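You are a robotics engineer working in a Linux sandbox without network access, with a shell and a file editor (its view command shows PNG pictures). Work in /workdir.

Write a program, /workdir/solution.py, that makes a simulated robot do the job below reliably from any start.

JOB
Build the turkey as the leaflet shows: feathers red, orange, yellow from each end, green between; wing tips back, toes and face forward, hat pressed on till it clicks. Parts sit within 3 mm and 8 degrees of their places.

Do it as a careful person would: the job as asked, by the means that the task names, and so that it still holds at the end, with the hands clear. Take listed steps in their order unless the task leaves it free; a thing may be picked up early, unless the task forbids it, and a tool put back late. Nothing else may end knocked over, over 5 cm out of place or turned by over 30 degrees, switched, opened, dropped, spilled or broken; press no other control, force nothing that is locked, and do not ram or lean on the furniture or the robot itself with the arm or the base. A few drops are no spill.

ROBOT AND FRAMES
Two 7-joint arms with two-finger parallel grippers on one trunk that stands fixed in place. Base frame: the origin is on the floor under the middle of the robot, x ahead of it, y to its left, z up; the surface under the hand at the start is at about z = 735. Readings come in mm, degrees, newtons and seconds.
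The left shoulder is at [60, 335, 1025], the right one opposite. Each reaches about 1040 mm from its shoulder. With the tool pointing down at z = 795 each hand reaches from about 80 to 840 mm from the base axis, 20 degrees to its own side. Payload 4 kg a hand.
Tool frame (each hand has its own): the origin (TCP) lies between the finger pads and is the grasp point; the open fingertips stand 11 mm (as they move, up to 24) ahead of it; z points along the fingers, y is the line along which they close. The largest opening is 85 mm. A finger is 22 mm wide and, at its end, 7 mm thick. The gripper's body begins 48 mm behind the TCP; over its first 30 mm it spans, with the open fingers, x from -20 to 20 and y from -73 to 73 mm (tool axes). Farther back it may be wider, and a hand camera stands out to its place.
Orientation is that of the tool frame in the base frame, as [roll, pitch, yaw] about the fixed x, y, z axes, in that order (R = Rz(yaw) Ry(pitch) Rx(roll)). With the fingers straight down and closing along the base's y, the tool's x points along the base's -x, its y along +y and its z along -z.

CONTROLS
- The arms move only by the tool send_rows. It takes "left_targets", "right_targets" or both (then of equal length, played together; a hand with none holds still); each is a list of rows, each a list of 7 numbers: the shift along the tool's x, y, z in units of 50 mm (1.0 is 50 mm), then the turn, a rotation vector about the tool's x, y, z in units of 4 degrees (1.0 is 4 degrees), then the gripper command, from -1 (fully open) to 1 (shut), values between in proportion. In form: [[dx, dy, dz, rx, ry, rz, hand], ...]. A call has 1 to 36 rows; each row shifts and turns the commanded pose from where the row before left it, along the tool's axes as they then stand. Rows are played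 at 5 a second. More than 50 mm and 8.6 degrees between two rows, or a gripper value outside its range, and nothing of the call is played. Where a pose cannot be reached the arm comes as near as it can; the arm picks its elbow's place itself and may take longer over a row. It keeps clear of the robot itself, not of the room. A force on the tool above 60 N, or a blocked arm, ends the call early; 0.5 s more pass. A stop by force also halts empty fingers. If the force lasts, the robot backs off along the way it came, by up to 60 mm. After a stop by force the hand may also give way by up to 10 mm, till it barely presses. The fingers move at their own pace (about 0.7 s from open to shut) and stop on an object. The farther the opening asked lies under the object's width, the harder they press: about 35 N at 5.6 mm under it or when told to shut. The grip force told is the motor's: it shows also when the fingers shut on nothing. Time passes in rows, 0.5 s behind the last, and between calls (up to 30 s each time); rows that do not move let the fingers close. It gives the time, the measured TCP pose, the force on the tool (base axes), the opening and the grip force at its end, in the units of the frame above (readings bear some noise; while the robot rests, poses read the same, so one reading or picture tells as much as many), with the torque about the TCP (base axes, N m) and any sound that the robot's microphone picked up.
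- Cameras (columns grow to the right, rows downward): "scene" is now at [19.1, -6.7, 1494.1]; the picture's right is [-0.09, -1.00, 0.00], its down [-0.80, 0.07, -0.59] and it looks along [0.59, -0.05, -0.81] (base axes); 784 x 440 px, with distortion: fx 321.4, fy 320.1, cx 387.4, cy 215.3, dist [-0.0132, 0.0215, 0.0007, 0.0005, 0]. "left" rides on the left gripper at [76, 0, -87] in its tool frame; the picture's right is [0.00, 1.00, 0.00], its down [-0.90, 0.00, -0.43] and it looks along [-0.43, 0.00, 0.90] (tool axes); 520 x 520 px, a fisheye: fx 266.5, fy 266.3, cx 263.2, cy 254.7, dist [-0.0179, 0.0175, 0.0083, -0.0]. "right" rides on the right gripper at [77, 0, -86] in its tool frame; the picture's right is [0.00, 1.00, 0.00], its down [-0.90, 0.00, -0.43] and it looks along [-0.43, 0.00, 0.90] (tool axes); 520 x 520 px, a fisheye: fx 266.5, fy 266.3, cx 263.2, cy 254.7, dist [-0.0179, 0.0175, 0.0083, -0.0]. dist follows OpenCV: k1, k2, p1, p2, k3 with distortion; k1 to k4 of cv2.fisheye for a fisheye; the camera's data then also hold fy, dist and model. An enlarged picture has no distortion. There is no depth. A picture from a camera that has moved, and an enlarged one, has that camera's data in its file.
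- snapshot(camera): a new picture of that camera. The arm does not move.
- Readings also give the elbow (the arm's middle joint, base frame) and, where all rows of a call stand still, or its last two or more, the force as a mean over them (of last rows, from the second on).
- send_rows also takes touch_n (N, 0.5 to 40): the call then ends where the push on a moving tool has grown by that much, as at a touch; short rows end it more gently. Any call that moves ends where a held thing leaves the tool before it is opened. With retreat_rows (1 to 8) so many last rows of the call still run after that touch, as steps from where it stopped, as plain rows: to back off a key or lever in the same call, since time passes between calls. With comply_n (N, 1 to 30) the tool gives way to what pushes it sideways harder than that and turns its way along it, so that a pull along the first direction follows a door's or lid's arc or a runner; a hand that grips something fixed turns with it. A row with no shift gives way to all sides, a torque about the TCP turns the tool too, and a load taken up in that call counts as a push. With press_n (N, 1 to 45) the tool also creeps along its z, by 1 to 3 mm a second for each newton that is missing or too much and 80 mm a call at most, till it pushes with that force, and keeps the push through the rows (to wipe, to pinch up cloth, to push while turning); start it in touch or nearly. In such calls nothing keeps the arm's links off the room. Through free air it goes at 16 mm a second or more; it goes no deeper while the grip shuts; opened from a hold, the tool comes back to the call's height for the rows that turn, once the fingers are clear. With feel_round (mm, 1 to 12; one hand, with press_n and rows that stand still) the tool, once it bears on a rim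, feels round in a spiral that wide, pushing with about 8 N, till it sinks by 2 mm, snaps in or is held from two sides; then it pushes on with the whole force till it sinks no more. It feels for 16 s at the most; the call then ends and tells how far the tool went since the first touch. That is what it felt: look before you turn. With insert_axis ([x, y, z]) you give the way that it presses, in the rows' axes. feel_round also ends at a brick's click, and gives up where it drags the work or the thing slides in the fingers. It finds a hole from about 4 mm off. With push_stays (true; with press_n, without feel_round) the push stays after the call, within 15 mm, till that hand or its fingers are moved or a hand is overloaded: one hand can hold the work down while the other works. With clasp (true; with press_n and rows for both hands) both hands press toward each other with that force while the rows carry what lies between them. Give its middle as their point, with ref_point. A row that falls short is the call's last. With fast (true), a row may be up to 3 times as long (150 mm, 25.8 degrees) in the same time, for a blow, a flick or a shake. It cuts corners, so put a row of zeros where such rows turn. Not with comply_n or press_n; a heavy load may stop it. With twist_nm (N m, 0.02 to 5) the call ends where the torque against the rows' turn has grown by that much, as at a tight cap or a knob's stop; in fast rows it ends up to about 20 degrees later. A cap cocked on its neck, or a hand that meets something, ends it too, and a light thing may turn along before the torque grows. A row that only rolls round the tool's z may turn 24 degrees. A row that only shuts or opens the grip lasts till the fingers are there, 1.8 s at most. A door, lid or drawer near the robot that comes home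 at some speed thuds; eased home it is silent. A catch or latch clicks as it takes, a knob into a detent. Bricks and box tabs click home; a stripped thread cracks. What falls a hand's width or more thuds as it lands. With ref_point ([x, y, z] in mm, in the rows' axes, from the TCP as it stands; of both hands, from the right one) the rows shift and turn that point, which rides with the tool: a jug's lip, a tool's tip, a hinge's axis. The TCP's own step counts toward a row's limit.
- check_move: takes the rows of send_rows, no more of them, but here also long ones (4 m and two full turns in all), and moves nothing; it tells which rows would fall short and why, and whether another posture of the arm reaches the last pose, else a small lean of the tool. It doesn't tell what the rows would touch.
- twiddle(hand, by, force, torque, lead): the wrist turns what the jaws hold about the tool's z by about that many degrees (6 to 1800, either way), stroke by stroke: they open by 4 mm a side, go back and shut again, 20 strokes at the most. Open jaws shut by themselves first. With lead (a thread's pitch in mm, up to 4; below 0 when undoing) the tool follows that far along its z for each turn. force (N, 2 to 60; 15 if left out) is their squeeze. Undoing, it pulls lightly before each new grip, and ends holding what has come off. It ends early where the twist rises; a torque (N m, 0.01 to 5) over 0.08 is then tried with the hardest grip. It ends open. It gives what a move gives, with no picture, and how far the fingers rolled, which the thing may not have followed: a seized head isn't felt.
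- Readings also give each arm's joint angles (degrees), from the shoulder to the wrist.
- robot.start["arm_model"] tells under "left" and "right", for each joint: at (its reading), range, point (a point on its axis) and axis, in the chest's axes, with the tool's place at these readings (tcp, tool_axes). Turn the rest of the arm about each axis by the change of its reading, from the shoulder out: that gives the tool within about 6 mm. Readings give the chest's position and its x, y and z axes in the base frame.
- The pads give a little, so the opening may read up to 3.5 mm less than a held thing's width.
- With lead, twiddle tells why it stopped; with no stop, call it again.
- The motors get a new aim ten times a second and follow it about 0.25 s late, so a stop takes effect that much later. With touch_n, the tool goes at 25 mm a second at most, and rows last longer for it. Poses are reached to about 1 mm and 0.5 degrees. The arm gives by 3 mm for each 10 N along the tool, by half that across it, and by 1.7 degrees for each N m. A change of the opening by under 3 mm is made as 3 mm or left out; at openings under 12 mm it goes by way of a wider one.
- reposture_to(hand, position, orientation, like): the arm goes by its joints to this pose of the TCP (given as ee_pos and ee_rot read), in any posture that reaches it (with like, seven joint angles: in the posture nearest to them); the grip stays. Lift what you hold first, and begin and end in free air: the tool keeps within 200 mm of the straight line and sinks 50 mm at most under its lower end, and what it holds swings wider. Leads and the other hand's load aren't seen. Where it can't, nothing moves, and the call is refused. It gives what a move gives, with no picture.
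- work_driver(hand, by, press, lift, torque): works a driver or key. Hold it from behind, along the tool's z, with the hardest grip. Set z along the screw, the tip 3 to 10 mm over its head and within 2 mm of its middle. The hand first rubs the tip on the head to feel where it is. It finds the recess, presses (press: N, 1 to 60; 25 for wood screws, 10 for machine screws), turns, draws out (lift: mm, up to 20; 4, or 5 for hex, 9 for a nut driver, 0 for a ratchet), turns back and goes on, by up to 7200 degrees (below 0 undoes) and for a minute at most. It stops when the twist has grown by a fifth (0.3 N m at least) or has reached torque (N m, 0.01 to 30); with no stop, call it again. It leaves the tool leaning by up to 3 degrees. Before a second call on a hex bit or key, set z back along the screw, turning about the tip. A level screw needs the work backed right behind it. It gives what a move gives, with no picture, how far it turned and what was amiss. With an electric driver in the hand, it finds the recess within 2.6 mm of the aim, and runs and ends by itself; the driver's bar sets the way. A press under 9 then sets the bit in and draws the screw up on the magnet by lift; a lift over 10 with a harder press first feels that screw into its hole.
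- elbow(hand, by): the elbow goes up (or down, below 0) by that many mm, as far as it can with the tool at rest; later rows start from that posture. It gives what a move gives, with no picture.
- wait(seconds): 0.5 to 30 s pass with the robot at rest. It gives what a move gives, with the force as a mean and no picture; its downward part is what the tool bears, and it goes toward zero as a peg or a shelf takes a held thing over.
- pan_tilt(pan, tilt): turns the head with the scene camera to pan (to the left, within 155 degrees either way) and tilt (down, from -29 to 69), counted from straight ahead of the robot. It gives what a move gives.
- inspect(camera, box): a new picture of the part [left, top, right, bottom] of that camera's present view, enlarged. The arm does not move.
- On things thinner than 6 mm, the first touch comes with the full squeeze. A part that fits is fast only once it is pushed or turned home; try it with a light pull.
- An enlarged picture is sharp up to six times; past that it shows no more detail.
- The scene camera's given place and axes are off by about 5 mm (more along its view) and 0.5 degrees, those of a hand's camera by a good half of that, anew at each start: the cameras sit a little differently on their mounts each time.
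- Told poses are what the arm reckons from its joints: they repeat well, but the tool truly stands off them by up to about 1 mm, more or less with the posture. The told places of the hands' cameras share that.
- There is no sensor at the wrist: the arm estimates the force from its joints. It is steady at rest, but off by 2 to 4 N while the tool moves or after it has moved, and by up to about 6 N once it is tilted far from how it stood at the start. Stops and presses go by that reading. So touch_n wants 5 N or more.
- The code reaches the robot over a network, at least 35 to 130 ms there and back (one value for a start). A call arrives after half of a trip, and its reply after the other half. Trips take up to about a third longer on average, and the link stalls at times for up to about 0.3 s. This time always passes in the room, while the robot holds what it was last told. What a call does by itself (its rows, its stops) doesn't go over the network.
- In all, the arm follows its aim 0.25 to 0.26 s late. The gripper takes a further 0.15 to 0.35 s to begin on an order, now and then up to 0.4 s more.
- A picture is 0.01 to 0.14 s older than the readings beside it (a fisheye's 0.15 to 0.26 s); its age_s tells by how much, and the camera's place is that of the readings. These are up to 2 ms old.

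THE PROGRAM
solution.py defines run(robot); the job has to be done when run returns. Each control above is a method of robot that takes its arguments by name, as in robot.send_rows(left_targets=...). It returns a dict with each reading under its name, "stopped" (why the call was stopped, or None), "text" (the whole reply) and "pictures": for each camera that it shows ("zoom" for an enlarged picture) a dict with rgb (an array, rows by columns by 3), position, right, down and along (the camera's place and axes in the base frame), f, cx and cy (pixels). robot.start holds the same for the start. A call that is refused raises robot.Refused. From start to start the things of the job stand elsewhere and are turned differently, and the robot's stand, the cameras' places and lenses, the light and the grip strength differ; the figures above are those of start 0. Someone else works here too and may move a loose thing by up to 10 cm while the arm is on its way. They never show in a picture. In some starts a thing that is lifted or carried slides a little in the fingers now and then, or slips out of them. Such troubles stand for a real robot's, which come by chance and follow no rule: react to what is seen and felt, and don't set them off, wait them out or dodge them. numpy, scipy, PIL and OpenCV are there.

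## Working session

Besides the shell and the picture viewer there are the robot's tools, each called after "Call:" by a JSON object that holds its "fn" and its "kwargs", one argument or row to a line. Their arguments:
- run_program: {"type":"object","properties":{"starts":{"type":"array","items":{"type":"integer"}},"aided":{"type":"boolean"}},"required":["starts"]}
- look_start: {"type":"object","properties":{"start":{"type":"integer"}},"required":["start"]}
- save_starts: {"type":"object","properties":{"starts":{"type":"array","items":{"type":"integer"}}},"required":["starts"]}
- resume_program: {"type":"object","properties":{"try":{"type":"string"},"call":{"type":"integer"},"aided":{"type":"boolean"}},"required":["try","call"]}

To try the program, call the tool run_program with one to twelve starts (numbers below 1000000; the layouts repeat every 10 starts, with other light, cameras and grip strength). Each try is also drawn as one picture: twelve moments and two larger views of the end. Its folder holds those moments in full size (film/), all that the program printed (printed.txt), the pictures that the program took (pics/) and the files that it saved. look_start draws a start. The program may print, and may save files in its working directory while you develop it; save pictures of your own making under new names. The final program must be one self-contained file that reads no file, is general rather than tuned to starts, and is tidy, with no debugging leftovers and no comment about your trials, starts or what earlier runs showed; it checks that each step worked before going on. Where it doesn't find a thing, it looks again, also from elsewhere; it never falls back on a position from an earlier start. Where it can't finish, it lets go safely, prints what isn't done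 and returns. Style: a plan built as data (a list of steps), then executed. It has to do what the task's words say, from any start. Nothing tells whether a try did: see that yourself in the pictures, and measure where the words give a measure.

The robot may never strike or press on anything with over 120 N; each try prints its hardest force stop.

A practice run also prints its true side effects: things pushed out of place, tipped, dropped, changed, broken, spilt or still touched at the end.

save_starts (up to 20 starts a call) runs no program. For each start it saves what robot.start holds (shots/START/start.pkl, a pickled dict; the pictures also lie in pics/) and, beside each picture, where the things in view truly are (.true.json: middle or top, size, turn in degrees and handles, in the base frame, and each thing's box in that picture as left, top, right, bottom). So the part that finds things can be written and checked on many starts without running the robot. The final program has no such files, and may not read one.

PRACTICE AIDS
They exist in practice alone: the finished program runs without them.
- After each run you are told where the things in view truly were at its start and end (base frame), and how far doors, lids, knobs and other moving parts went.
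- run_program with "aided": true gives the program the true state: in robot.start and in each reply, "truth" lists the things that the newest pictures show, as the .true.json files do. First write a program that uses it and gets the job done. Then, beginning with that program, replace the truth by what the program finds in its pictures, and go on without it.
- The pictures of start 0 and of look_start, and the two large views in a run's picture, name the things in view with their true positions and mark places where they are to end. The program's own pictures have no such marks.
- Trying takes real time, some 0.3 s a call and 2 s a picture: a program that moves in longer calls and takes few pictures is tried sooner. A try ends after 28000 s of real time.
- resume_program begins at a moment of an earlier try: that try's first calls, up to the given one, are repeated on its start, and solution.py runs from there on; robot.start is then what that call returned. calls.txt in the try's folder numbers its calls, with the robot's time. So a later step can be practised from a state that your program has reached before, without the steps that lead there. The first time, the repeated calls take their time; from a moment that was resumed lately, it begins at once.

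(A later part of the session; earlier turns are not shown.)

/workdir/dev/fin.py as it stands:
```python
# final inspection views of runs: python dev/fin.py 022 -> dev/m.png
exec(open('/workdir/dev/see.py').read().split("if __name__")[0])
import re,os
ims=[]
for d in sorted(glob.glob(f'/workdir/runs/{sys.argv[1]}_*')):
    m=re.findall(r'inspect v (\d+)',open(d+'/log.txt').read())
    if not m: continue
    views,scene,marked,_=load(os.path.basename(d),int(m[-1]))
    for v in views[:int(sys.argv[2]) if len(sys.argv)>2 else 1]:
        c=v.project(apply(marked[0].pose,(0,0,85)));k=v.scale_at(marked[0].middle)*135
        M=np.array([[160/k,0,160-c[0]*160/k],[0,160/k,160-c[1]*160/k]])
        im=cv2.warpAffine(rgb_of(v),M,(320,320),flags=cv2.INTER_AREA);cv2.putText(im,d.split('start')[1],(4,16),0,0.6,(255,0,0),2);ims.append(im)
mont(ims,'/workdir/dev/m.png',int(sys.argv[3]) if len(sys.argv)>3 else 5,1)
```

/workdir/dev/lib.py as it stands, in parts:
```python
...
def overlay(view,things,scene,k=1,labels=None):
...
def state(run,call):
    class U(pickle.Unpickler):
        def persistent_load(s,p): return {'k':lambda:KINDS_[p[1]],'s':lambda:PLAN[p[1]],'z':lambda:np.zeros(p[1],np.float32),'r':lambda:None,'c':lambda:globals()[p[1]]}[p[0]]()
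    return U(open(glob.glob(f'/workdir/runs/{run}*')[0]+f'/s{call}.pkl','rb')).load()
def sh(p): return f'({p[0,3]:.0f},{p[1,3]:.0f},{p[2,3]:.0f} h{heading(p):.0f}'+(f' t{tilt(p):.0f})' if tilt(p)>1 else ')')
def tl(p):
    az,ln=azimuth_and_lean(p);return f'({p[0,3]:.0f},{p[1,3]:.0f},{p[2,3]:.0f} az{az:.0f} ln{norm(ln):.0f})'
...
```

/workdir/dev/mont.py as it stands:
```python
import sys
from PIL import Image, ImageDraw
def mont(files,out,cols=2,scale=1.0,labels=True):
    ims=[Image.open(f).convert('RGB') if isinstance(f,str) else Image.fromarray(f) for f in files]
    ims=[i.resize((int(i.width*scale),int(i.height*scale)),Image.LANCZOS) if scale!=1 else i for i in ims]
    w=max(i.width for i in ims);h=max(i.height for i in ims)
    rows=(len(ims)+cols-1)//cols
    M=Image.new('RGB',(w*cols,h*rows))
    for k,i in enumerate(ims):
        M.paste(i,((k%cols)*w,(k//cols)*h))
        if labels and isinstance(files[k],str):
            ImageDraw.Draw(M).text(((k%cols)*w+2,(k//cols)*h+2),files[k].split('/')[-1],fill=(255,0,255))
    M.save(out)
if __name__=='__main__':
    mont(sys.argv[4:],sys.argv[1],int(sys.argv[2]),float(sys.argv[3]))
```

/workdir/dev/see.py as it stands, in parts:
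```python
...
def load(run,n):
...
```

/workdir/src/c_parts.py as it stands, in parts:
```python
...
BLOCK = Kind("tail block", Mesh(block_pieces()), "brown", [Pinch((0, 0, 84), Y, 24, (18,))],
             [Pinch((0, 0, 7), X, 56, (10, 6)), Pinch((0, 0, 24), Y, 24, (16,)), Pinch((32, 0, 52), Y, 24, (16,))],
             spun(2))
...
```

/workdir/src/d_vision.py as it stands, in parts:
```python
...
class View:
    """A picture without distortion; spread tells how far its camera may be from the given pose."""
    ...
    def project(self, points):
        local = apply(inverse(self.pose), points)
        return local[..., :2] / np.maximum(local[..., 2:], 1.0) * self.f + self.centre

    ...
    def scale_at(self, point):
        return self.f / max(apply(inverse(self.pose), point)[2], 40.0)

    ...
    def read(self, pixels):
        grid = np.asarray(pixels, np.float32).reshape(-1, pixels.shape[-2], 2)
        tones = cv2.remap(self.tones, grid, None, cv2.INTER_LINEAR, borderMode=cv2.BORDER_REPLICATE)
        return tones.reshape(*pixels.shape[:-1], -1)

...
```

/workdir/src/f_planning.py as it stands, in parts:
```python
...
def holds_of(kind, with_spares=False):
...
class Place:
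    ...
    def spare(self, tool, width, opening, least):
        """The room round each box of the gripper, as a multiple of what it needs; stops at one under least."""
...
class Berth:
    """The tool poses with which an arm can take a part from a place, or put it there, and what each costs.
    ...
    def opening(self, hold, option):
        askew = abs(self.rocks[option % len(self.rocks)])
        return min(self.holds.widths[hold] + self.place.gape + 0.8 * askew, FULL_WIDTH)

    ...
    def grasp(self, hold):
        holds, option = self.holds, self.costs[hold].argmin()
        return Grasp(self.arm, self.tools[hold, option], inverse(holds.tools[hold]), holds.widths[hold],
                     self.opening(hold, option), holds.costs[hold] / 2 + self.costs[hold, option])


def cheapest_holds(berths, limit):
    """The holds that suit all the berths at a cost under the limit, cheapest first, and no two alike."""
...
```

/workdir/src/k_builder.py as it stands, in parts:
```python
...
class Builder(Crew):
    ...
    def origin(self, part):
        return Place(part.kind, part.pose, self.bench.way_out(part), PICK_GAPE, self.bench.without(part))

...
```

Call:
{"fn": "run_program", "kwargs": {
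  "starts": [11,12,14,15,19,28]
}}

```text
start 11: the program ran to its end; ended at 1134 s after 505 calls; force stops 0; side effects: none; picture: runs/023_start11/film.png
truly, at the start (base frame, mm): log slice middle [632.0, 39.0, 768.0], turned -80.0 degrees; tail block middle [797.0, 352.0, 789.0], turned -90.0 degrees; tail feather middle [479.0, 272.0, 788.0], turned -119.0 degrees; tail feather middle [517.0, 225.0, 788.0], turned -119.0 degrees; tail feather middle [458.0, 233.0, 788.0], turned -119.0 degrees; tail feather middle [496.0, 187.0, 788.0], turned -119.0 degrees; tail feather middle [560.0, 303.0, 788.0], turned -119.0 degrees; tail feather middle [500.0, 310.0, 788.0], turned -119.0 degrees; tail feather middle [538.0, 264.0, 788.0], turned -119.0 degrees; turkey foot middle [574.0, -118.0, 740.0], turned -126.0 degrees; leg bead middle [501.0, -34.0, 744.0], turned -157.0 degrees; turkey wing middle [721.0, -130.0, 751.0], turned 151.0 degrees; turkey foot middle [584.0, -236.0, 740.0], turned -150.0 degrees; leg bead middle [608.0, -351.0, 744.0], turned -167.0 degrees; turkey wing middle [502.0, -182.0, 751.0], turned 126.0 degrees; turkey body middle [470.0, 85.0, 774.0], turned 22.0 degrees
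truly, at the end (base frame, mm): log slice middle [430.0, -91.0, 768.0], turned -117.0 degrees; tail block middle [471.0, -113.0, 799.0], turned 63.0 degrees; tail feather middle [433.0, -185.0, 831.0], turned -117.0 degrees; tail feather middle [441.0, -168.0, 859.0], turned -117.0 degrees; tail feather middle [455.0, -144.0, 878.0], turned 63.0 degrees; tail feather middle [473.0, -113.0, 885.0], turned 63.0 degrees; tail feather middle [488.0, -82.0, 878.0], turned 63.0 degrees; tail feather middle [499.0, -56.0, 859.0], turned 63.0 degrees; tail feather middle [508.0, -40.0, 831.0], turned 63.0 degrees; turkey foot middle [410.0, -61.0, 762.0], turned -117.0 degrees; leg bead middle [422.0, -68.0, 776.0], turned -87.0 degrees; turkey wing middle [410.0, -120.0, 812.0], turned -27.0 degrees; turkey foot middle [395.0, -93.0, 762.0], turned -117.0 degrees; leg bead middle [406.0, -98.0, 776.0], turned 30.0 degrees; turkey wing middle [441.0, -57.0, 812.0], turned -27.0 degrees; turkey body middle [415.0, -83.0, 824.0], turned -117.0 degrees
Setback: the log slice is not where it was seen.
Setback: the collar does not go in.
Setback: the collar slipped out of the fingers.
The turkey is built.

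start 12: the program ran to its end; ended at 1265 s after 524 calls; force stops 0; side effects: none; picture: runs/023_start12/film.png
truly, at the start (base frame, mm): log slice middle [668.0, 42.0, 768.0], turned 82.0 degrees; tail block middle [745.0, 223.0, 789.0], turned -74.0 degrees; tail feather middle [573.0, 281.0, 788.0], turned -97.0 degrees; tail feather middle [626.0, 253.0, 788.0], turned -97.0 degrees; tail feather middle [568.0, 237.0, 788.0], turned -97.0 degrees; tail feather middle [621.0, 209.0, 788.0], turned -97.0 degrees; tail feather middle [637.0, 340.0, 788.0], turned -97.0 degrees; tail feather middle [578.0, 325.0, 788.0], turned -97.0 degrees; tail feather middle [631.0, 296.0, 788.0], turned -97.0 degrees; turkey foot middle [471.0, -155.0, 740.0], turned -178.0 degrees; leg bead middle [536.0, -147.0, 744.0], turned 1.0 degrees; turkey wing middle [794.0, -288.0, 751.0], turned -21.0 degrees; turkey foot middle [679.0, -256.0, 740.0], turned 62.0 degrees; leg bead middle [917.0, -130.0, 744.0], turned 69.0 degrees; turkey wing middle [692.0, -339.0, 751.0], turned 44.0 degrees; turkey body middle [613.0, -146.0, 774.0], turned -110.0 degrees
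truly, at the end (base frame, mm): log slice middle [411.0, -43.0, 768.0], turned -111.0 degrees; tail block middle [454.0, -59.0, 799.0], turned -111.0 degrees; tail feather middle [424.0, -135.0, 831.0], turned -111.0 degrees; tail feather middle [431.0, -118.0, 859.0], turned -111.0 degrees; tail feather middle [441.0, -92.0, 878.0], turned 69.0 degrees; tail feather middle [454.0, -59.0, 885.0], turned 69.0 degrees; tail feather middle [467.0, -27.0, 878.0], turned -111.0 degrees; tail feather middle [477.0, -1.0, 859.0], turned -111.0 degrees; tail feather middle [484.0, 16.0, 831.0], turned -111.0 degrees; turkey foot middle [388.0, -17.0, 762.0], turned -111.0 degrees; leg bead middle [400.0, -21.0, 776.0], turned 78.0 degrees; turkey wing middle [393.0, -74.0, 812.0], turned -21.0 degrees; turkey foot middle [376.0, -49.0, 762.0], turned -110.0 degrees; leg bead middle [388.0, -53.0, 776.0], turned -107.0 degrees; turkey wing middle [419.0, -7.0, 812.0], turned -21.0 degrees; turkey body middle [395.0, -36.0, 824.0], turned -111.0 degrees
Setback: the wing has shifted too far in the fingers.
Setback: the wing has shifted too far in the fingers.
Setback: the head has shifted too far in the fingers.
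The turkey is built.

start 14: the program ran to its end; ended at 856 s after 378 calls; force stops 0; side effects: none; picture: runs/023_start14/film.png
truly, at the start (base frame, mm): log slice middle [623.0, -74.0, 768.0], turned -109.0 degrees; tail block middle [732.0, 288.0, 789.0], turned -93.0 degrees; tail feather middle [450.0, 184.0, 788.0], turned -56.0 degrees; tail feather middle [509.0, 197.0, 788.0], turned -56.0 degrees; tail feather middle [475.0, 147.0, 788.0], turned -56.0 degrees; tail feather middle [534.0, 160.0, 788.0], turned -56.0 degrees; tail feather middle [461.0, 270.0, 788.0], turned -56.0 degrees; tail feather middle [426.0, 221.0, 788.0], turned -56.0 degrees; tail feather middle [485.0, 233.0, 788.0], turned -56.0 degrees; turkey foot middle [545.0, -226.0, 740.0], turned 101.0 degrees; leg bead middle [637.0, -419.0, 744.0], turned 132.0 degrees; turkey wing middle [444.0, -55.0, 751.0], turned 97.0 degrees; turkey foot middle [699.0, -357.0, 740.0], turned 163.0 degrees; leg bead middle [551.0, -352.0, 744.0], turned 153.0 degrees; turkey wing middle [632.0, -260.0, 751.0], turned -161.0 degrees; turkey body middle [467.0, -394.0, 774.0], turned 90.0 degrees
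truly, at the end (base frame, mm): log slice middle [452.0, -110.0, 768.0], turned -119.0 degrees; tail block middle [492.0, -132.0, 799.0], turned -119.0 degrees; tail feather middle [452.0, -203.0, 831.0], turned 61.0 degrees; tail feather middle [462.0, -187.0, 859.0], turned 61.0 degrees; tail feather middle [475.0, -163.0, 878.0], turned 61.0 degrees; tail feather middle [492.0, -132.0, 885.0], turned 61.0 degrees; tail feather middle [509.0, -101.0, 878.0], turned -119.0 degrees; tail feather middle [523.0, -77.0, 859.0], turned -119.0 degrees; tail feather middle [532.0, -61.0, 831.0], turned -119.0 degrees; turkey foot middle [433.0, -81.0, 762.0], turned -118.0 degrees; leg bead middle [427.0, -117.0, 776.0], turned -91.0 degrees; turkey wing middle [464.0, -76.0, 812.0], turned -28.0 degrees; turkey foot middle [416.0, -110.0, 762.0], turned -118.0 degrees; leg bead middle [444.0, -86.0, 776.0], turned -112.0 degrees; turkey wing middle [431.0, -138.0, 812.0], turned -28.0 degrees; turkey body middle [437.0, -101.0, 824.0], turned -118.0 degrees
Setback: the wing has shifted too far in the fingers.
The turkey is built.

start 15: the program ran to its end; ended at 460 s after 232 calls; force stops 0; side effects: none; picture: runs/023_start15/film.png
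truly, at the start (base frame, mm): log slice middle [718.0, -160.0, 768.0], turned -176.0 degrees; tail block middle [800.0, 181.0, 789.0], turned -80.0 degrees; tail feather middle [669.0, 150.0, 788.0], turned -102.0 degrees; tail feather middle [719.0, 117.0, 788.0], turned -102.0 degrees; tail feather middle [660.0, 107.0, 788.0], turned -102.0 degrees; tail feather middle [710.0, 74.0, 788.0], turned -102.0 degrees; tail feather middle [737.0, 203.0, 788.0], turned -102.0 degrees; tail feather middle [678.0, 193.0, 788.0], turned -102.0 degrees; tail feather middle [728.0, 160.0, 788.0], turned -102.0 degrees; turkey foot middle [754.0, -422.0, 740.0], turned 59.0 degrees; leg bead middle [689.0, -576.0, 744.0], turned 149.0 degrees; turkey wing middle [946.0, -366.0, 751.0], turned -154.0 degrees; turkey foot middle [753.0, -354.0, 740.0], turned 150.0 degrees; leg bead middle [826.0, -376.0, 744.0], turned 143.0 degrees; turkey wing middle [662.0, -397.0, 751.0], turned 90.0 degrees; turkey body middle [564.0, 67.0, 774.0], turned 63.0 degrees
truly, at the end (base frame, mm): log slice middle [411.0, 30.0, 768.0], turned -101.0 degrees; tail block middle [872.0, 175.0, 747.0], turned -94.0 degrees; tail feather middle [669.0, 150.0, 788.0], turned -102.0 degrees; tail feather middle [719.0, 117.0, 788.0], turned -102.0 degrees; tail feather middle [660.0, 107.0, 788.0], turned -102.0 degrees; tail feather middle [710.0, 74.0, 788.0], turned -102.0 degrees; tail feather middle [737.0, 203.0, 788.0], turned -102.0 degrees; tail feather middle [678.0, 193.0, 788.0], turned -102.0 degrees; tail feather middle [728.0, 160.0, 788.0], turned -102.0 degrees; turkey foot middle [754.0, -422.0, 740.0], turned 59.0 degrees; leg bead middle [689.0, -576.0, 744.0], turned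 149.0 degrees; turkey wing middle [946.0, -366.0, 751.0], turned -154.0 degrees; turkey foot middle [753.0, -354.0, 740.0], turned 150.0 degrees; leg bead middle [826.0, -376.0, 744.0], turned 143.0 degrees; turkey wing middle [662.0, -397.0, 751.0], turned 90.0 degrees; turkey body middle [564.0, 67.0, 774.0], turned 63.0 degrees
Setback: the tail block slipped out of the fingers.
Setback: the tail block can't be taken where it lies.
Setback: the tail block can't be taken where it lies.
Setback: the tail block can't be taken where it lies.
Setback: the tail block can't be taken where it lies.
Setback: the tail block can't be taken where it lies.
Setback: the tail block can't be taken where it lies.
Setback: the tail block can't be taken where it lies.
Setback: the tail block can't be taken where it lies.
Setback: the tail block can't be taken where it lies.
Setback: the tail block can't be taken where it lies.
Setback: the tail block can't be taken where it lies.
Not done: tail block, feather 1, feather 7, feather 2, feather 6, feather 3, feather 5, feather 4, right foot, left foot, right bead, left bead, body, right wing, left wing, collar, head, hat.

start 19: the program ran to its end; ended at 1055 s after 469 calls; force stops 0; side effects: none; picture: runs/023_start19/film.png
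truly, at the start (base frame, mm): log slice middle [582.0, 61.0, 768.0], turned -87.0 degrees; tail block middle [727.0, 315.0, 789.0], turned -45.0 degrees; tail feather middle [535.0, 297.0, 788.0], turned -73.0 degrees; tail feather middle [595.0, 293.0, 788.0], turned -73.0 degrees; tail feather middle [549.0, 255.0, 788.0], turned -73.0 degrees; tail feather middle [609.0, 251.0, 788.0], turned -73.0 degrees; tail feather middle [569.0, 377.0, 788.0], turned -73.0 degrees; tail feather middle [522.0, 339.0, 788.0], turned -73.0 degrees; tail feather middle [582.0, 335.0, 788.0], turned -73.0 degrees; turkey foot middle [750.0, 60.0, 740.0], turned -151.0 degrees; leg bead middle [584.0, -233.0, 744.0], turned -170.0 degrees; turkey wing middle [637.0, -193.0, 751.0], turned -86.0 degrees; turkey foot middle [730.0, -198.0, 740.0], turned 141.0 degrees; leg bead middle [776.0, -275.0, 744.0], turned 112.0 degrees; turkey wing middle [601.0, -307.0, 751.0], turned -148.0 degrees; turkey body middle [521.0, -104.0, 774.0], turned 8.0 degrees
truly, at the end (base frame, mm): log slice middle [390.0, -26.0, 768.0], turned -108.0 degrees; tail block middle [434.0, -40.0, 799.0], turned 72.0 degrees; tail feather middle [409.0, -118.0, 831.0], turned -108.0 degrees; tail feather middle [414.0, -100.0, 859.0], turned -108.0 degrees; tail feather middle [423.0, -74.0, 878.0], turned 72.0 degrees; tail feather middle [434.0, -40.0, 885.0], turned 72.0 degrees; tail feather middle [445.0, -7.0, 878.0], turned -108.0 degrees; tail feather middle [453.0, 20.0, 859.0], turned -108.0 degrees; tail feather middle [459.0, 38.0, 831.0], turned -108.0 degrees; turkey foot middle [366.0, 0.0, 762.0], turned -108.0 degrees; leg bead middle [378.0, -4.0, 776.0], turned -54.0 degrees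; turkey wing middle [396.0, 10.0, 812.0], turned -18.0 degrees; turkey foot middle [355.0, -34.0, 762.0], turned -105.0 degrees; leg bead middle [368.0, -37.0, 776.0], turned 82.0 degrees; turkey wing middle [374.0, -57.0, 812.0], turned -18.0 degrees; turkey body middle [373.0, -20.0, 824.0], turned -108.0 degrees
Setback: the jaws did not shut squarely on the log slice.
Setback: the feather 1 is not in its place.
Setback: the red feather or its place does not show as it should.
The turkey is built.

start 28: the program ran to its end; ended at 933 s after 409 calls; force stops 0; side effects: none; picture: runs/023_start28/film.png
truly, at the start (base frame, mm): log slice middle [715.0, -49.0, 768.0], turned 83.0 degrees; tail block middle [790.0, 184.0, 789.0], turned -101.0 degrees; tail feather middle [602.0, 164.0, 788.0], turned -84.0 degrees; tail feather middle [660.0, 148.0, 788.0], turned -84.0 degrees; tail feather middle [607.0, 120.0, 788.0], turned -84.0 degrees; tail feather middle [665.0, 105.0, 788.0], turned -84.0 degrees; tail feather middle [650.0, 236.0, 788.0], turned -84.0 degrees; tail feather middle [597.0, 208.0, 788.0], turned -84.0 degrees; tail feather middle [655.0, 192.0, 788.0], turned -84.0 degrees; turkey foot middle [903.0, -475.0, 740.0], turned 166.0 degrees; leg bead middle [925.0, -390.0, 744.0], turned -139.0 degrees; turkey wing middle [837.0, -110.0, 751.0], turned -75.0 degrees; turkey foot middle [607.0, -272.0, 740.0], turned 107.0 degrees; leg bead middle [493.0, -124.0, 744.0], turned 166.0 degrees; turkey wing middle [723.0, -323.0, 751.0], turned -25.0 degrees; turkey body middle [498.0, -283.0, 774.0], turned 4.0 degrees
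truly, at the end (base frame, mm): log slice middle [408.0, 73.0, 768.0], turned -95.0 degrees; tail block middle [454.0, 69.0, 799.0], turned -95.0 degrees; tail feather middle [447.0, -13.0, 831.0], turned 85.0 degrees; tail feather middle [458.0, 131.0, 859.0], turned 85.0 degrees; tail feather middle [451.0, 34.0, 878.0], turned -95.0 degrees; tail feather middle [454.0, 68.0, 885.0], turned -95.0 degrees; tail feather middle [456.0, 104.0, 878.0], turned 85.0 degrees; tail feather middle [449.0, 6.0, 859.0], turned -95.0 degrees; tail feather middle [460.0, 150.0, 831.0], turned 85.0 degrees; turkey foot middle [376.0, 58.0, 762.0], turned -94.0 degrees; leg bead middle [389.0, 58.0, 776.0], turned 169.0 degrees; turkey wing middle [405.0, 109.0, 812.0], turned -5.0 degrees; turkey foot middle [378.0, 92.0, 762.0], turned -94.0 degrees; leg bead middle [392.0, 91.0, 776.0], turned -101.0 degrees; turkey wing middle [399.0, 39.0, 812.0], turned -5.0 degrees; turkey body middle [390.0, 75.0, 824.0], turned -95.0 degrees
The turkey is built.
```

```bash
cd /workdir; python dev/fin.py 023 1 6; cat > dev/lg.sh <<'E'
#!/bin/bash
# dev/lg.sh RUN_startS pattern before after
grep -B${3:-4} -A${4:-4} -m${5:-3} -E "$2" /workdir/runs/$1/log.txt | grep -vE "talock|take off|^review|^inspect" | sed -E "s/ real=[0-9]+//; s/\['(run|work|do|_run).*//; s/stopped=stopped in //; s/; the commanded.*//" | cut -c1-165
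E
chmod +x dev/lg.sh; echo 11; dev/lg.sh 023_start11 "collar does not go" 16 14; echo 12; dev/lg.sh 023_start12 "shifted" 2 0; echo 14;  dev/lg.sh 023_start14 "shifted" 2 0; echo 19; dev/lg.sh 023_start19 SETBACK 7 3
```

```text
11
  measure v75 part [ 0.7 -0.1  0.7 -0.1 -0.7  0.3] s=0.55/0.49 log [-0.2  0.2 -0.2 -0.1] s=0.93/0.91
    call 394 send_rows row 8 (left hand): the force on the tool changed by as much as was asked
  push short=21.5 F=[ 0.1  0.7 -0.2] w=41.6 off=[ -0.4  -0.9 -21.5   0.1   0.3   0.1]
  second eye (470,-216,930 az-160 ln45)
  measure v76 part [-0.3 -0.   0.2 -0.1 -0.   0.1] s=0.57/0.41/0.45 log [ 0.   0.  -0.1  0.1] s=0.93/0.91/0.00
    call 401 send_rows row 7 (left hand): the force on the tool changed by as much as was asked
  push short=22.0 F=[-0.5  0.8 -0.2] w=41.6 off=[ -0.1  -0.5 -22.   -0.1  -0.2  -0. ]
  second eye (470,-216,930 az-160 ln45)
  measure v77 part [ 0.2 -0.1  0.1 -0.2  0.2 -0.1] s=0.54/0.44/0.52 log [ 0.1 -0.1 -0.1  0.1] s=0.93/0.91/0.00
    call 407 send_rows row 5 (left hand): the force on the tool changed by as much as was asked
  push short=25.0 F=[-1.   0.7  1.6] w=41.6 off=[ -1.    0.1 -25.    0.2  -0.1  -0.1]
  second eye (470,-216,930 az-160 ln45)
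  measure v78 part [-0.1 -0.   2.4  0.   0.1 -0.1] s=0.52/0.49/0.47 log [-0.1 -0.1  0.  -0.1] s=0.92/0.91/0.00
    call 413 send_rows row 6 (left hand): the force on the tool changed by as much as was asked
  push short=22.4 F=[-0.3  1.4  0.2] w=41.6 off=[ -0.1   0.4 -22.4   0.3  -0.2  -0.4]
SETBACK the collar does not go in call 414 t=914 ['<module>', 'run', 'run', 'work', 'do', 'build_in', 'bring', 'insert']
RECOVER call 414 t=914
  PUT DOWN left call 416 t=919
    call 418 send_rows row 6 (left hand): the held thing left the tool
SETBACK the collar slipped out of the fingers call 419 t=930 ['recover', 'free_hands', 'put_down', 'travel', 'travel', 'move', 'play']
RECOVER call 419 t=930
 guesses v 81 collar ['(578,95,735 h40)'] call 438 t=964
 examine v 82 collar (578,95,735 h40) -> (575,94,736 h40) 0.75 call 442 t=977
== collar call 442 t=977
 leg collar (575,94,736 h40) -> collar l c=0.2 w=43.3 (577,93,760 az145 ln5) (413,-83,864 az-12 ln5) cpu=1 call 442
  locate v83 collar (575,95,735 h70) moved [-0.6  0.4 -0.9] 30deg s=0.71 r=0.67 
 leg collar (575,95,735 h70) -> collar l c=0.2 w=43.3 (575,95,759 az175 ln0) (414,-84,864 az-12 ln0) cpu=0 call 444
12
  second eye (378,51,883 az180 ln45)
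  measure v63 part [ 1.7 -0.1  0.3  0.1 -4.2  0.1] s=0.56/0.00/0.52 log [-0.6  0.2 -0.1  0.1] s=0.90/0.89/0.85
SETBACK the wing has shifted too far in the fingers call 347 t=815 
--
  second eye (379,51,881 az-180 ln45)
  measure v69 part [ 0.1 -0.2 -0.1  0.1 -0.1 -0.5] s=0.64/0.00/0.48 log [ 0.8 -0.6 -0.   0.8] s=0.89/0.90/0.85
SETBACK the wing has shifted too far in the fingers call 389 t=915 
--
  measure v80 part [ 0.3  0.3 -2.4 -3.4 -0.5  6.5] s=0.79/0.03
SETBACK the head has shifted too far in the fingers call 459 t=1094 
14
  measure v3 part [  7.4  -0.2  -1.6  -0.1 -47.5  -0.4] s=0.74/0.36
SETBACK the wing has shifted too far in the fingers call 22 t=44 
19
search v 1 missing []
calib left True [ 0.5  1.4  2.4 -0.4 -0.2 -0. ]
calib right True [-1.9  0.9 -0.7 -0.4 -0.1 -0.1]
site (390,-30,735 h-109) []
== log slice call 13 t=38
 leg log slice (594,60,735 h-87) -> (390,-30,735 h-109) l c=0.4 w=42 (576,59,783 az-177 ln5) (373,-24,783 az161 ln5) cpu=1 call 13
  locate v2 log slice (582,61,735 h-87) moved [-12.1   1.2  -0. ] 1deg s=0.86 r=0.75 
SETBACK the jaws did not shut squarely on the log slice call 20 t=58 
RECOVER call 20 t=58
== log slice call 29 t=69
--
  locate v10 red feather (536,298,740 h-72) moved [-9.7  1.9  0. ] 0deg s=0.60 r=0.00 
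  measure v11 part [-0.6 -0.3  1.8  0.4 -0.1  0.1] s=0.81/0.00 log [0.2 0.8 0.1 0.1] s=0.77/0.00
  measure v12 part [-1.1 -0.1  0.1  0.2  2.3  0.5] s=0.74/0.00 log [ 0.6  0.2 -0.1  0.1] s=0.80/0.00
  push short=0.0 F=[ 1.5 -0.5  0.9] w=5.9 off=[-1.1 -0.4  1.2  0.2  2.5  0.3]
  measure v13 part [-0.1  0.6  1.7 -0.4  0.2  0.6] s=0.86/0.00 log [ 0.3 -0.7 -0.1 -0.1] s=0.81/0.00
  misfit [0.8 2.8 2.7]
SETBACK the feather 1 is not in its place call 79 t=176 
RECOVER call 79 t=176
== feather 1 call 93 t=216
 leg red feather (422,-80,817 h-108 t68) -> feather 1 l c=0.2 w=6 (402,-140,852 az71 ln2) (403,-139,851 az72 ln4) cpu=0 call 93
  locate v16 red feather (422,-81,817 h-108 t69) moved [ 0.3 -1.  -0.4] 0deg s=0.77 r=0.67 
  measure v17 part [-12.3  -0.1  26.   -0.6 -17.7  -0.3] s=0.40/0.02 log [-1.1  0.1  0.  -0.1] s=0.80/0.80
SETBACK the red feather or its place does not show as it should call 103 t=235 
RECOVER call 103 t=235
  PUT DOWN left call 103 t=235
    call 105 send_rows row 6 (left hand): the force on the tool changed by as much as was asked
```

View /workdir/dev/m.png

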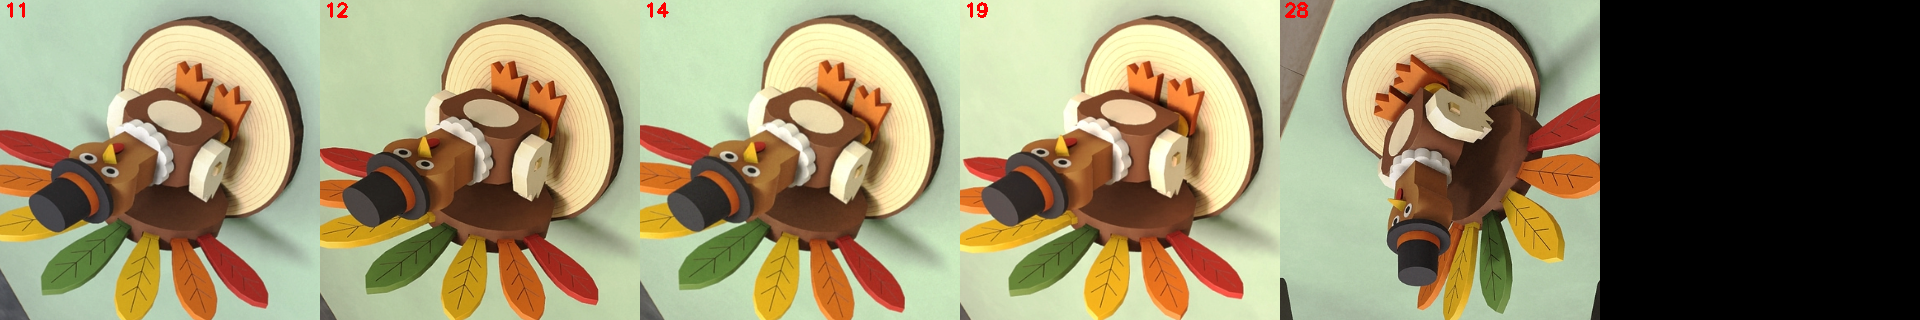

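```bash
cd /workdir && dev/lg.sh 023_start15 "slipped" 6 10 1;  dev/lg.sh 023_start19 "== log slice" 0 4 2 | tail -5; dev/lg.sh 023_start11 "== collar" 0 7 2 | grep -E "locate|leg|push"; grep -E "examine v" runs/023_start15/log.txt | head -1 | cut -c1-20; python - <<'E'
exec(open('/workdir/dev/see.py').read().split("if __name__")[0])
import re
ims=[]
n=int(re.findall(r'examine v (\d+)',open('runs/023_start15/log.txt').read())[0])
for run,k in (('023_start15',n),('023_start11',74),('023_start11',75),('023_start11',83)):
    views,scene,marked,_=load(run,k)
    for v in views[:2 if k==n else 1]:
        if k!=n:
            c=v.project(marked[0].middle);s=260/(v.scale_at(marked[0].middle)*35);M=np.array([[s,0,260-c[0]*s],[0,s,260-c[1]*s]])
            v=View(cv2.warpAffine(v.tones,M,(520,520)),v.pose,v.f*s,(v.centre-c)*s+260)
        ims.append(overlay(v,marked[:1],scene))
mont(ims,'dev/m.png',5,0.6)
E
```

```text
  locate v4 log slice (410,30,735 h-101) moved [ 0.4  0.  -0.3] 0deg s=0.87 r=0.67 
== tail block call 30 t=74
 leg tail block (802,185,735 h100) -> tail block l c=4.7 w=24 (801,189,824 az-80 ln35) (456,25,834 az-101 ln35) cpu=0 call 30
  locate v5 tail block (801,180,735 h100) moved [-0.9 -4.9 -0.1] 0deg s=0.84 r=0.71 
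    call 38 send_rows row 5 (left hand): the held thing left the tool
SETBACK the tail block slipped out of the fingers call 39 t=100 
RECOVER call 39 t=100
 guesses v 7 tail block ['(822,175,747 h85 t90)'] call 50 t=110
 examine v 8 tail block (822,175,747 h85 t90) -> (819,180,747 h86 t90) 0.66 call 55 t=130
== tail block call 55 t=130
SETBACK the tail block can't be taken where it lies call 55 t=130 
RECOVER call 55 t=130
 guesses v 10 tail block ['(822,175,747 h85 t90)'] call 67 t=144
 examine v 11 tail block (822,175,747 h85 t90) -> (819,180,747 h86 t90) 0.67 call 72 t=163
--
== log slice call 29 t=69
 leg log slice (657,113,735 h-87) -> (390,-30,735 h-109) l c=0.4 w=42 (639,111,783 az-177 ln0) (373,-24,783 az161 ln0) cpu=0 call 29
  locate v4 log slice (645,114,735 h-87) moved [-12.2   1.1   0.2] 0deg s=0.85 r=0.74 
  measure v5 part [-0.1 -0.1  0.4 -0.  -0.2  0.3] s=0.76/0.07
 leg collar (638,216,735 h29) -> collar l c=0.2 w=43.3 (638,216,759 az134 ln0) (415,-83,865 az-12 ln0) cpu=1 call 377
  locate v72 collar (637,216,735 h59) moved [-0.7  0.4  0. ] 30deg s=0.71 r=0.66 
 leg collar (637,216,735 h59) -> collar l c=0.2 w=43.3 (637,216,759 az164 ln0) (415,-83,865 az-12 ln0) cpu=0 call 380
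  locate v73 collar (637,216,735 h89) moved [-0.4 -0.2  0. ] 30deg s=0.73 r=0.66 
 leg collar (637,216,735 h89) -> collar l c=0.2 w=43.3 (637,216,759 az-166 ln0) (415,-83,865 az-12 ln0) cpu=0 call 382
  locate v74 collar (637,215,735 h89) moved [ 0.2 -0.6 -0. ] 0deg s=0.71 r=0.64 
 leg collar (575,94,736 h40) -> collar l c=0.2 w=43.3 (577,93,760 az145 ln5) (413,-83,864 az-12 ln5) cpu=1 call 442
  locate v83 collar (575,95,735 h70) moved [-0.6  0.4 -0.9] 30deg s=0.71 r=0.67 
 leg collar (575,95,735 h70) -> collar l c=0.2 w=43.3 (575,95,759 az175 ln0) (414,-84,864 az-12 ln0) cpu=0 call 444
  locate v84 collar (575,94,735 h40) moved [-0.3 -0.5 -0. ] 30deg s=0.83 r=0.75 
 leg collar (575,94,735 h40) -> collar l c=0.2 w=43.3 (575,94,759 az145 ln0) (414,-84,864 az-12 ln0) cpu=0 call 446
  locate v85 collar (575,95,735 h40) moved [0.3 0.4 0. ] 0deg s=0.83 r=0.75 
 examine v 8 tail bl
```

View /workdir/dev/m.png

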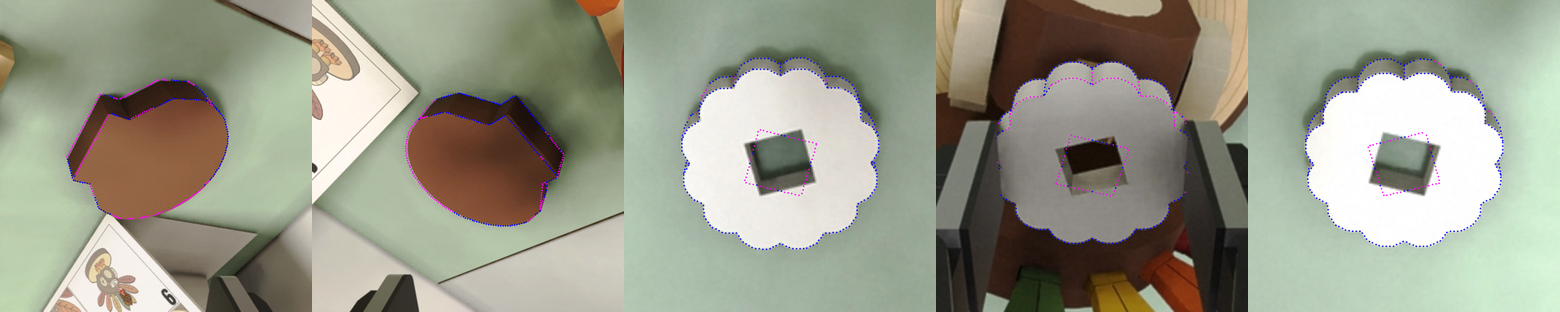

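```bash
cd /workdir && cat > dev/t_dbg.py <<'E'
exec(open('/workdir/dev/lib.py').read())
B=state('023_start15',55);b=B.bench
part=[t for t in b.loose if t.kind is BLOCK][0];print(sh(part.pose),sh(b.leaflet.pose))
H=holds_of(BLOCK,True);pl=B.origin(part)
for arm in B.arms:
    be=Berth(arm,pl,H,rocks=(0,-7,7,-14,14))
    print(arm.side,np.isfinite(be.costs).sum())
    idx=np.argwhere(np.isfinite(be.costs));idx=idx[np.argsort(be.costs[tuple(idx.T)])]
    for h,o in idx[:8]:
        sp=pl.spare(be.tools[h,o],H.widths[h],be.opening(h,o),0);print(h,o,round(be.costs[h,o],1),H.widths[h],tl(be.tools[h,o]),sp.argmin(),sp.min())
    print([ (h,round(be.grasp(h).cost,1),tl(be.grasp(h).tool)) for h in itertools.islice(cheapest_holds([be],30),6)])
print([(np.round(r[2,:3],1),round(f)) for r,f in BLOCK.rests])
E
python dev/t_dbg.py
```

```text
Traceback (most recent call last):
  File "/workdir/dev/t_dbg.py", line 3, in <module>
    part=[t for t in b.loose if t.kind is BLOCK][0];print(sh(part.pose),sh(b.leaflet.pose))
         ~~~~~~~~~~~~~~~~~~~~~~~~~~~~~~~~~~~~~~~^^^
IndexError: list index out of range
```

```bash
cd /workdir && sed -i "s|^part=.*|exec(open('/workdir/dev/see.py').read().split('if __name__')[0].split('\\\\n',2)[2]);part=load('023_start15',8)[2][0];b.loose.append(part);print(sh(part.pose),sh(b.leaflet.pose))|" dev/t_dbg.py && python dev/t_dbg.py
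```

```text
(819,180,747 h86 t90) (868,-95,736 h-92)
left 2
243 5 1.0 56 (816,180,759 az176 ln15) 16 0.8798980712890625
343 0 1.0 56 (816,180,759 az176 ln15) 16 0.8798980712890625
[]
right 0
[]
[(array([0., 0., 1.]), 12), (array([0., 1., 0.]), 77), (array([0.8, 0. , 0.6]), 11), (array([ 0.,  0., -1.]), 7), (array([-0.4,  0. , -0.9]), 6), (array([-0.7,  0. , -0.7]), 4), (array([-1. ,  0. , -0.2]), 4)]
```

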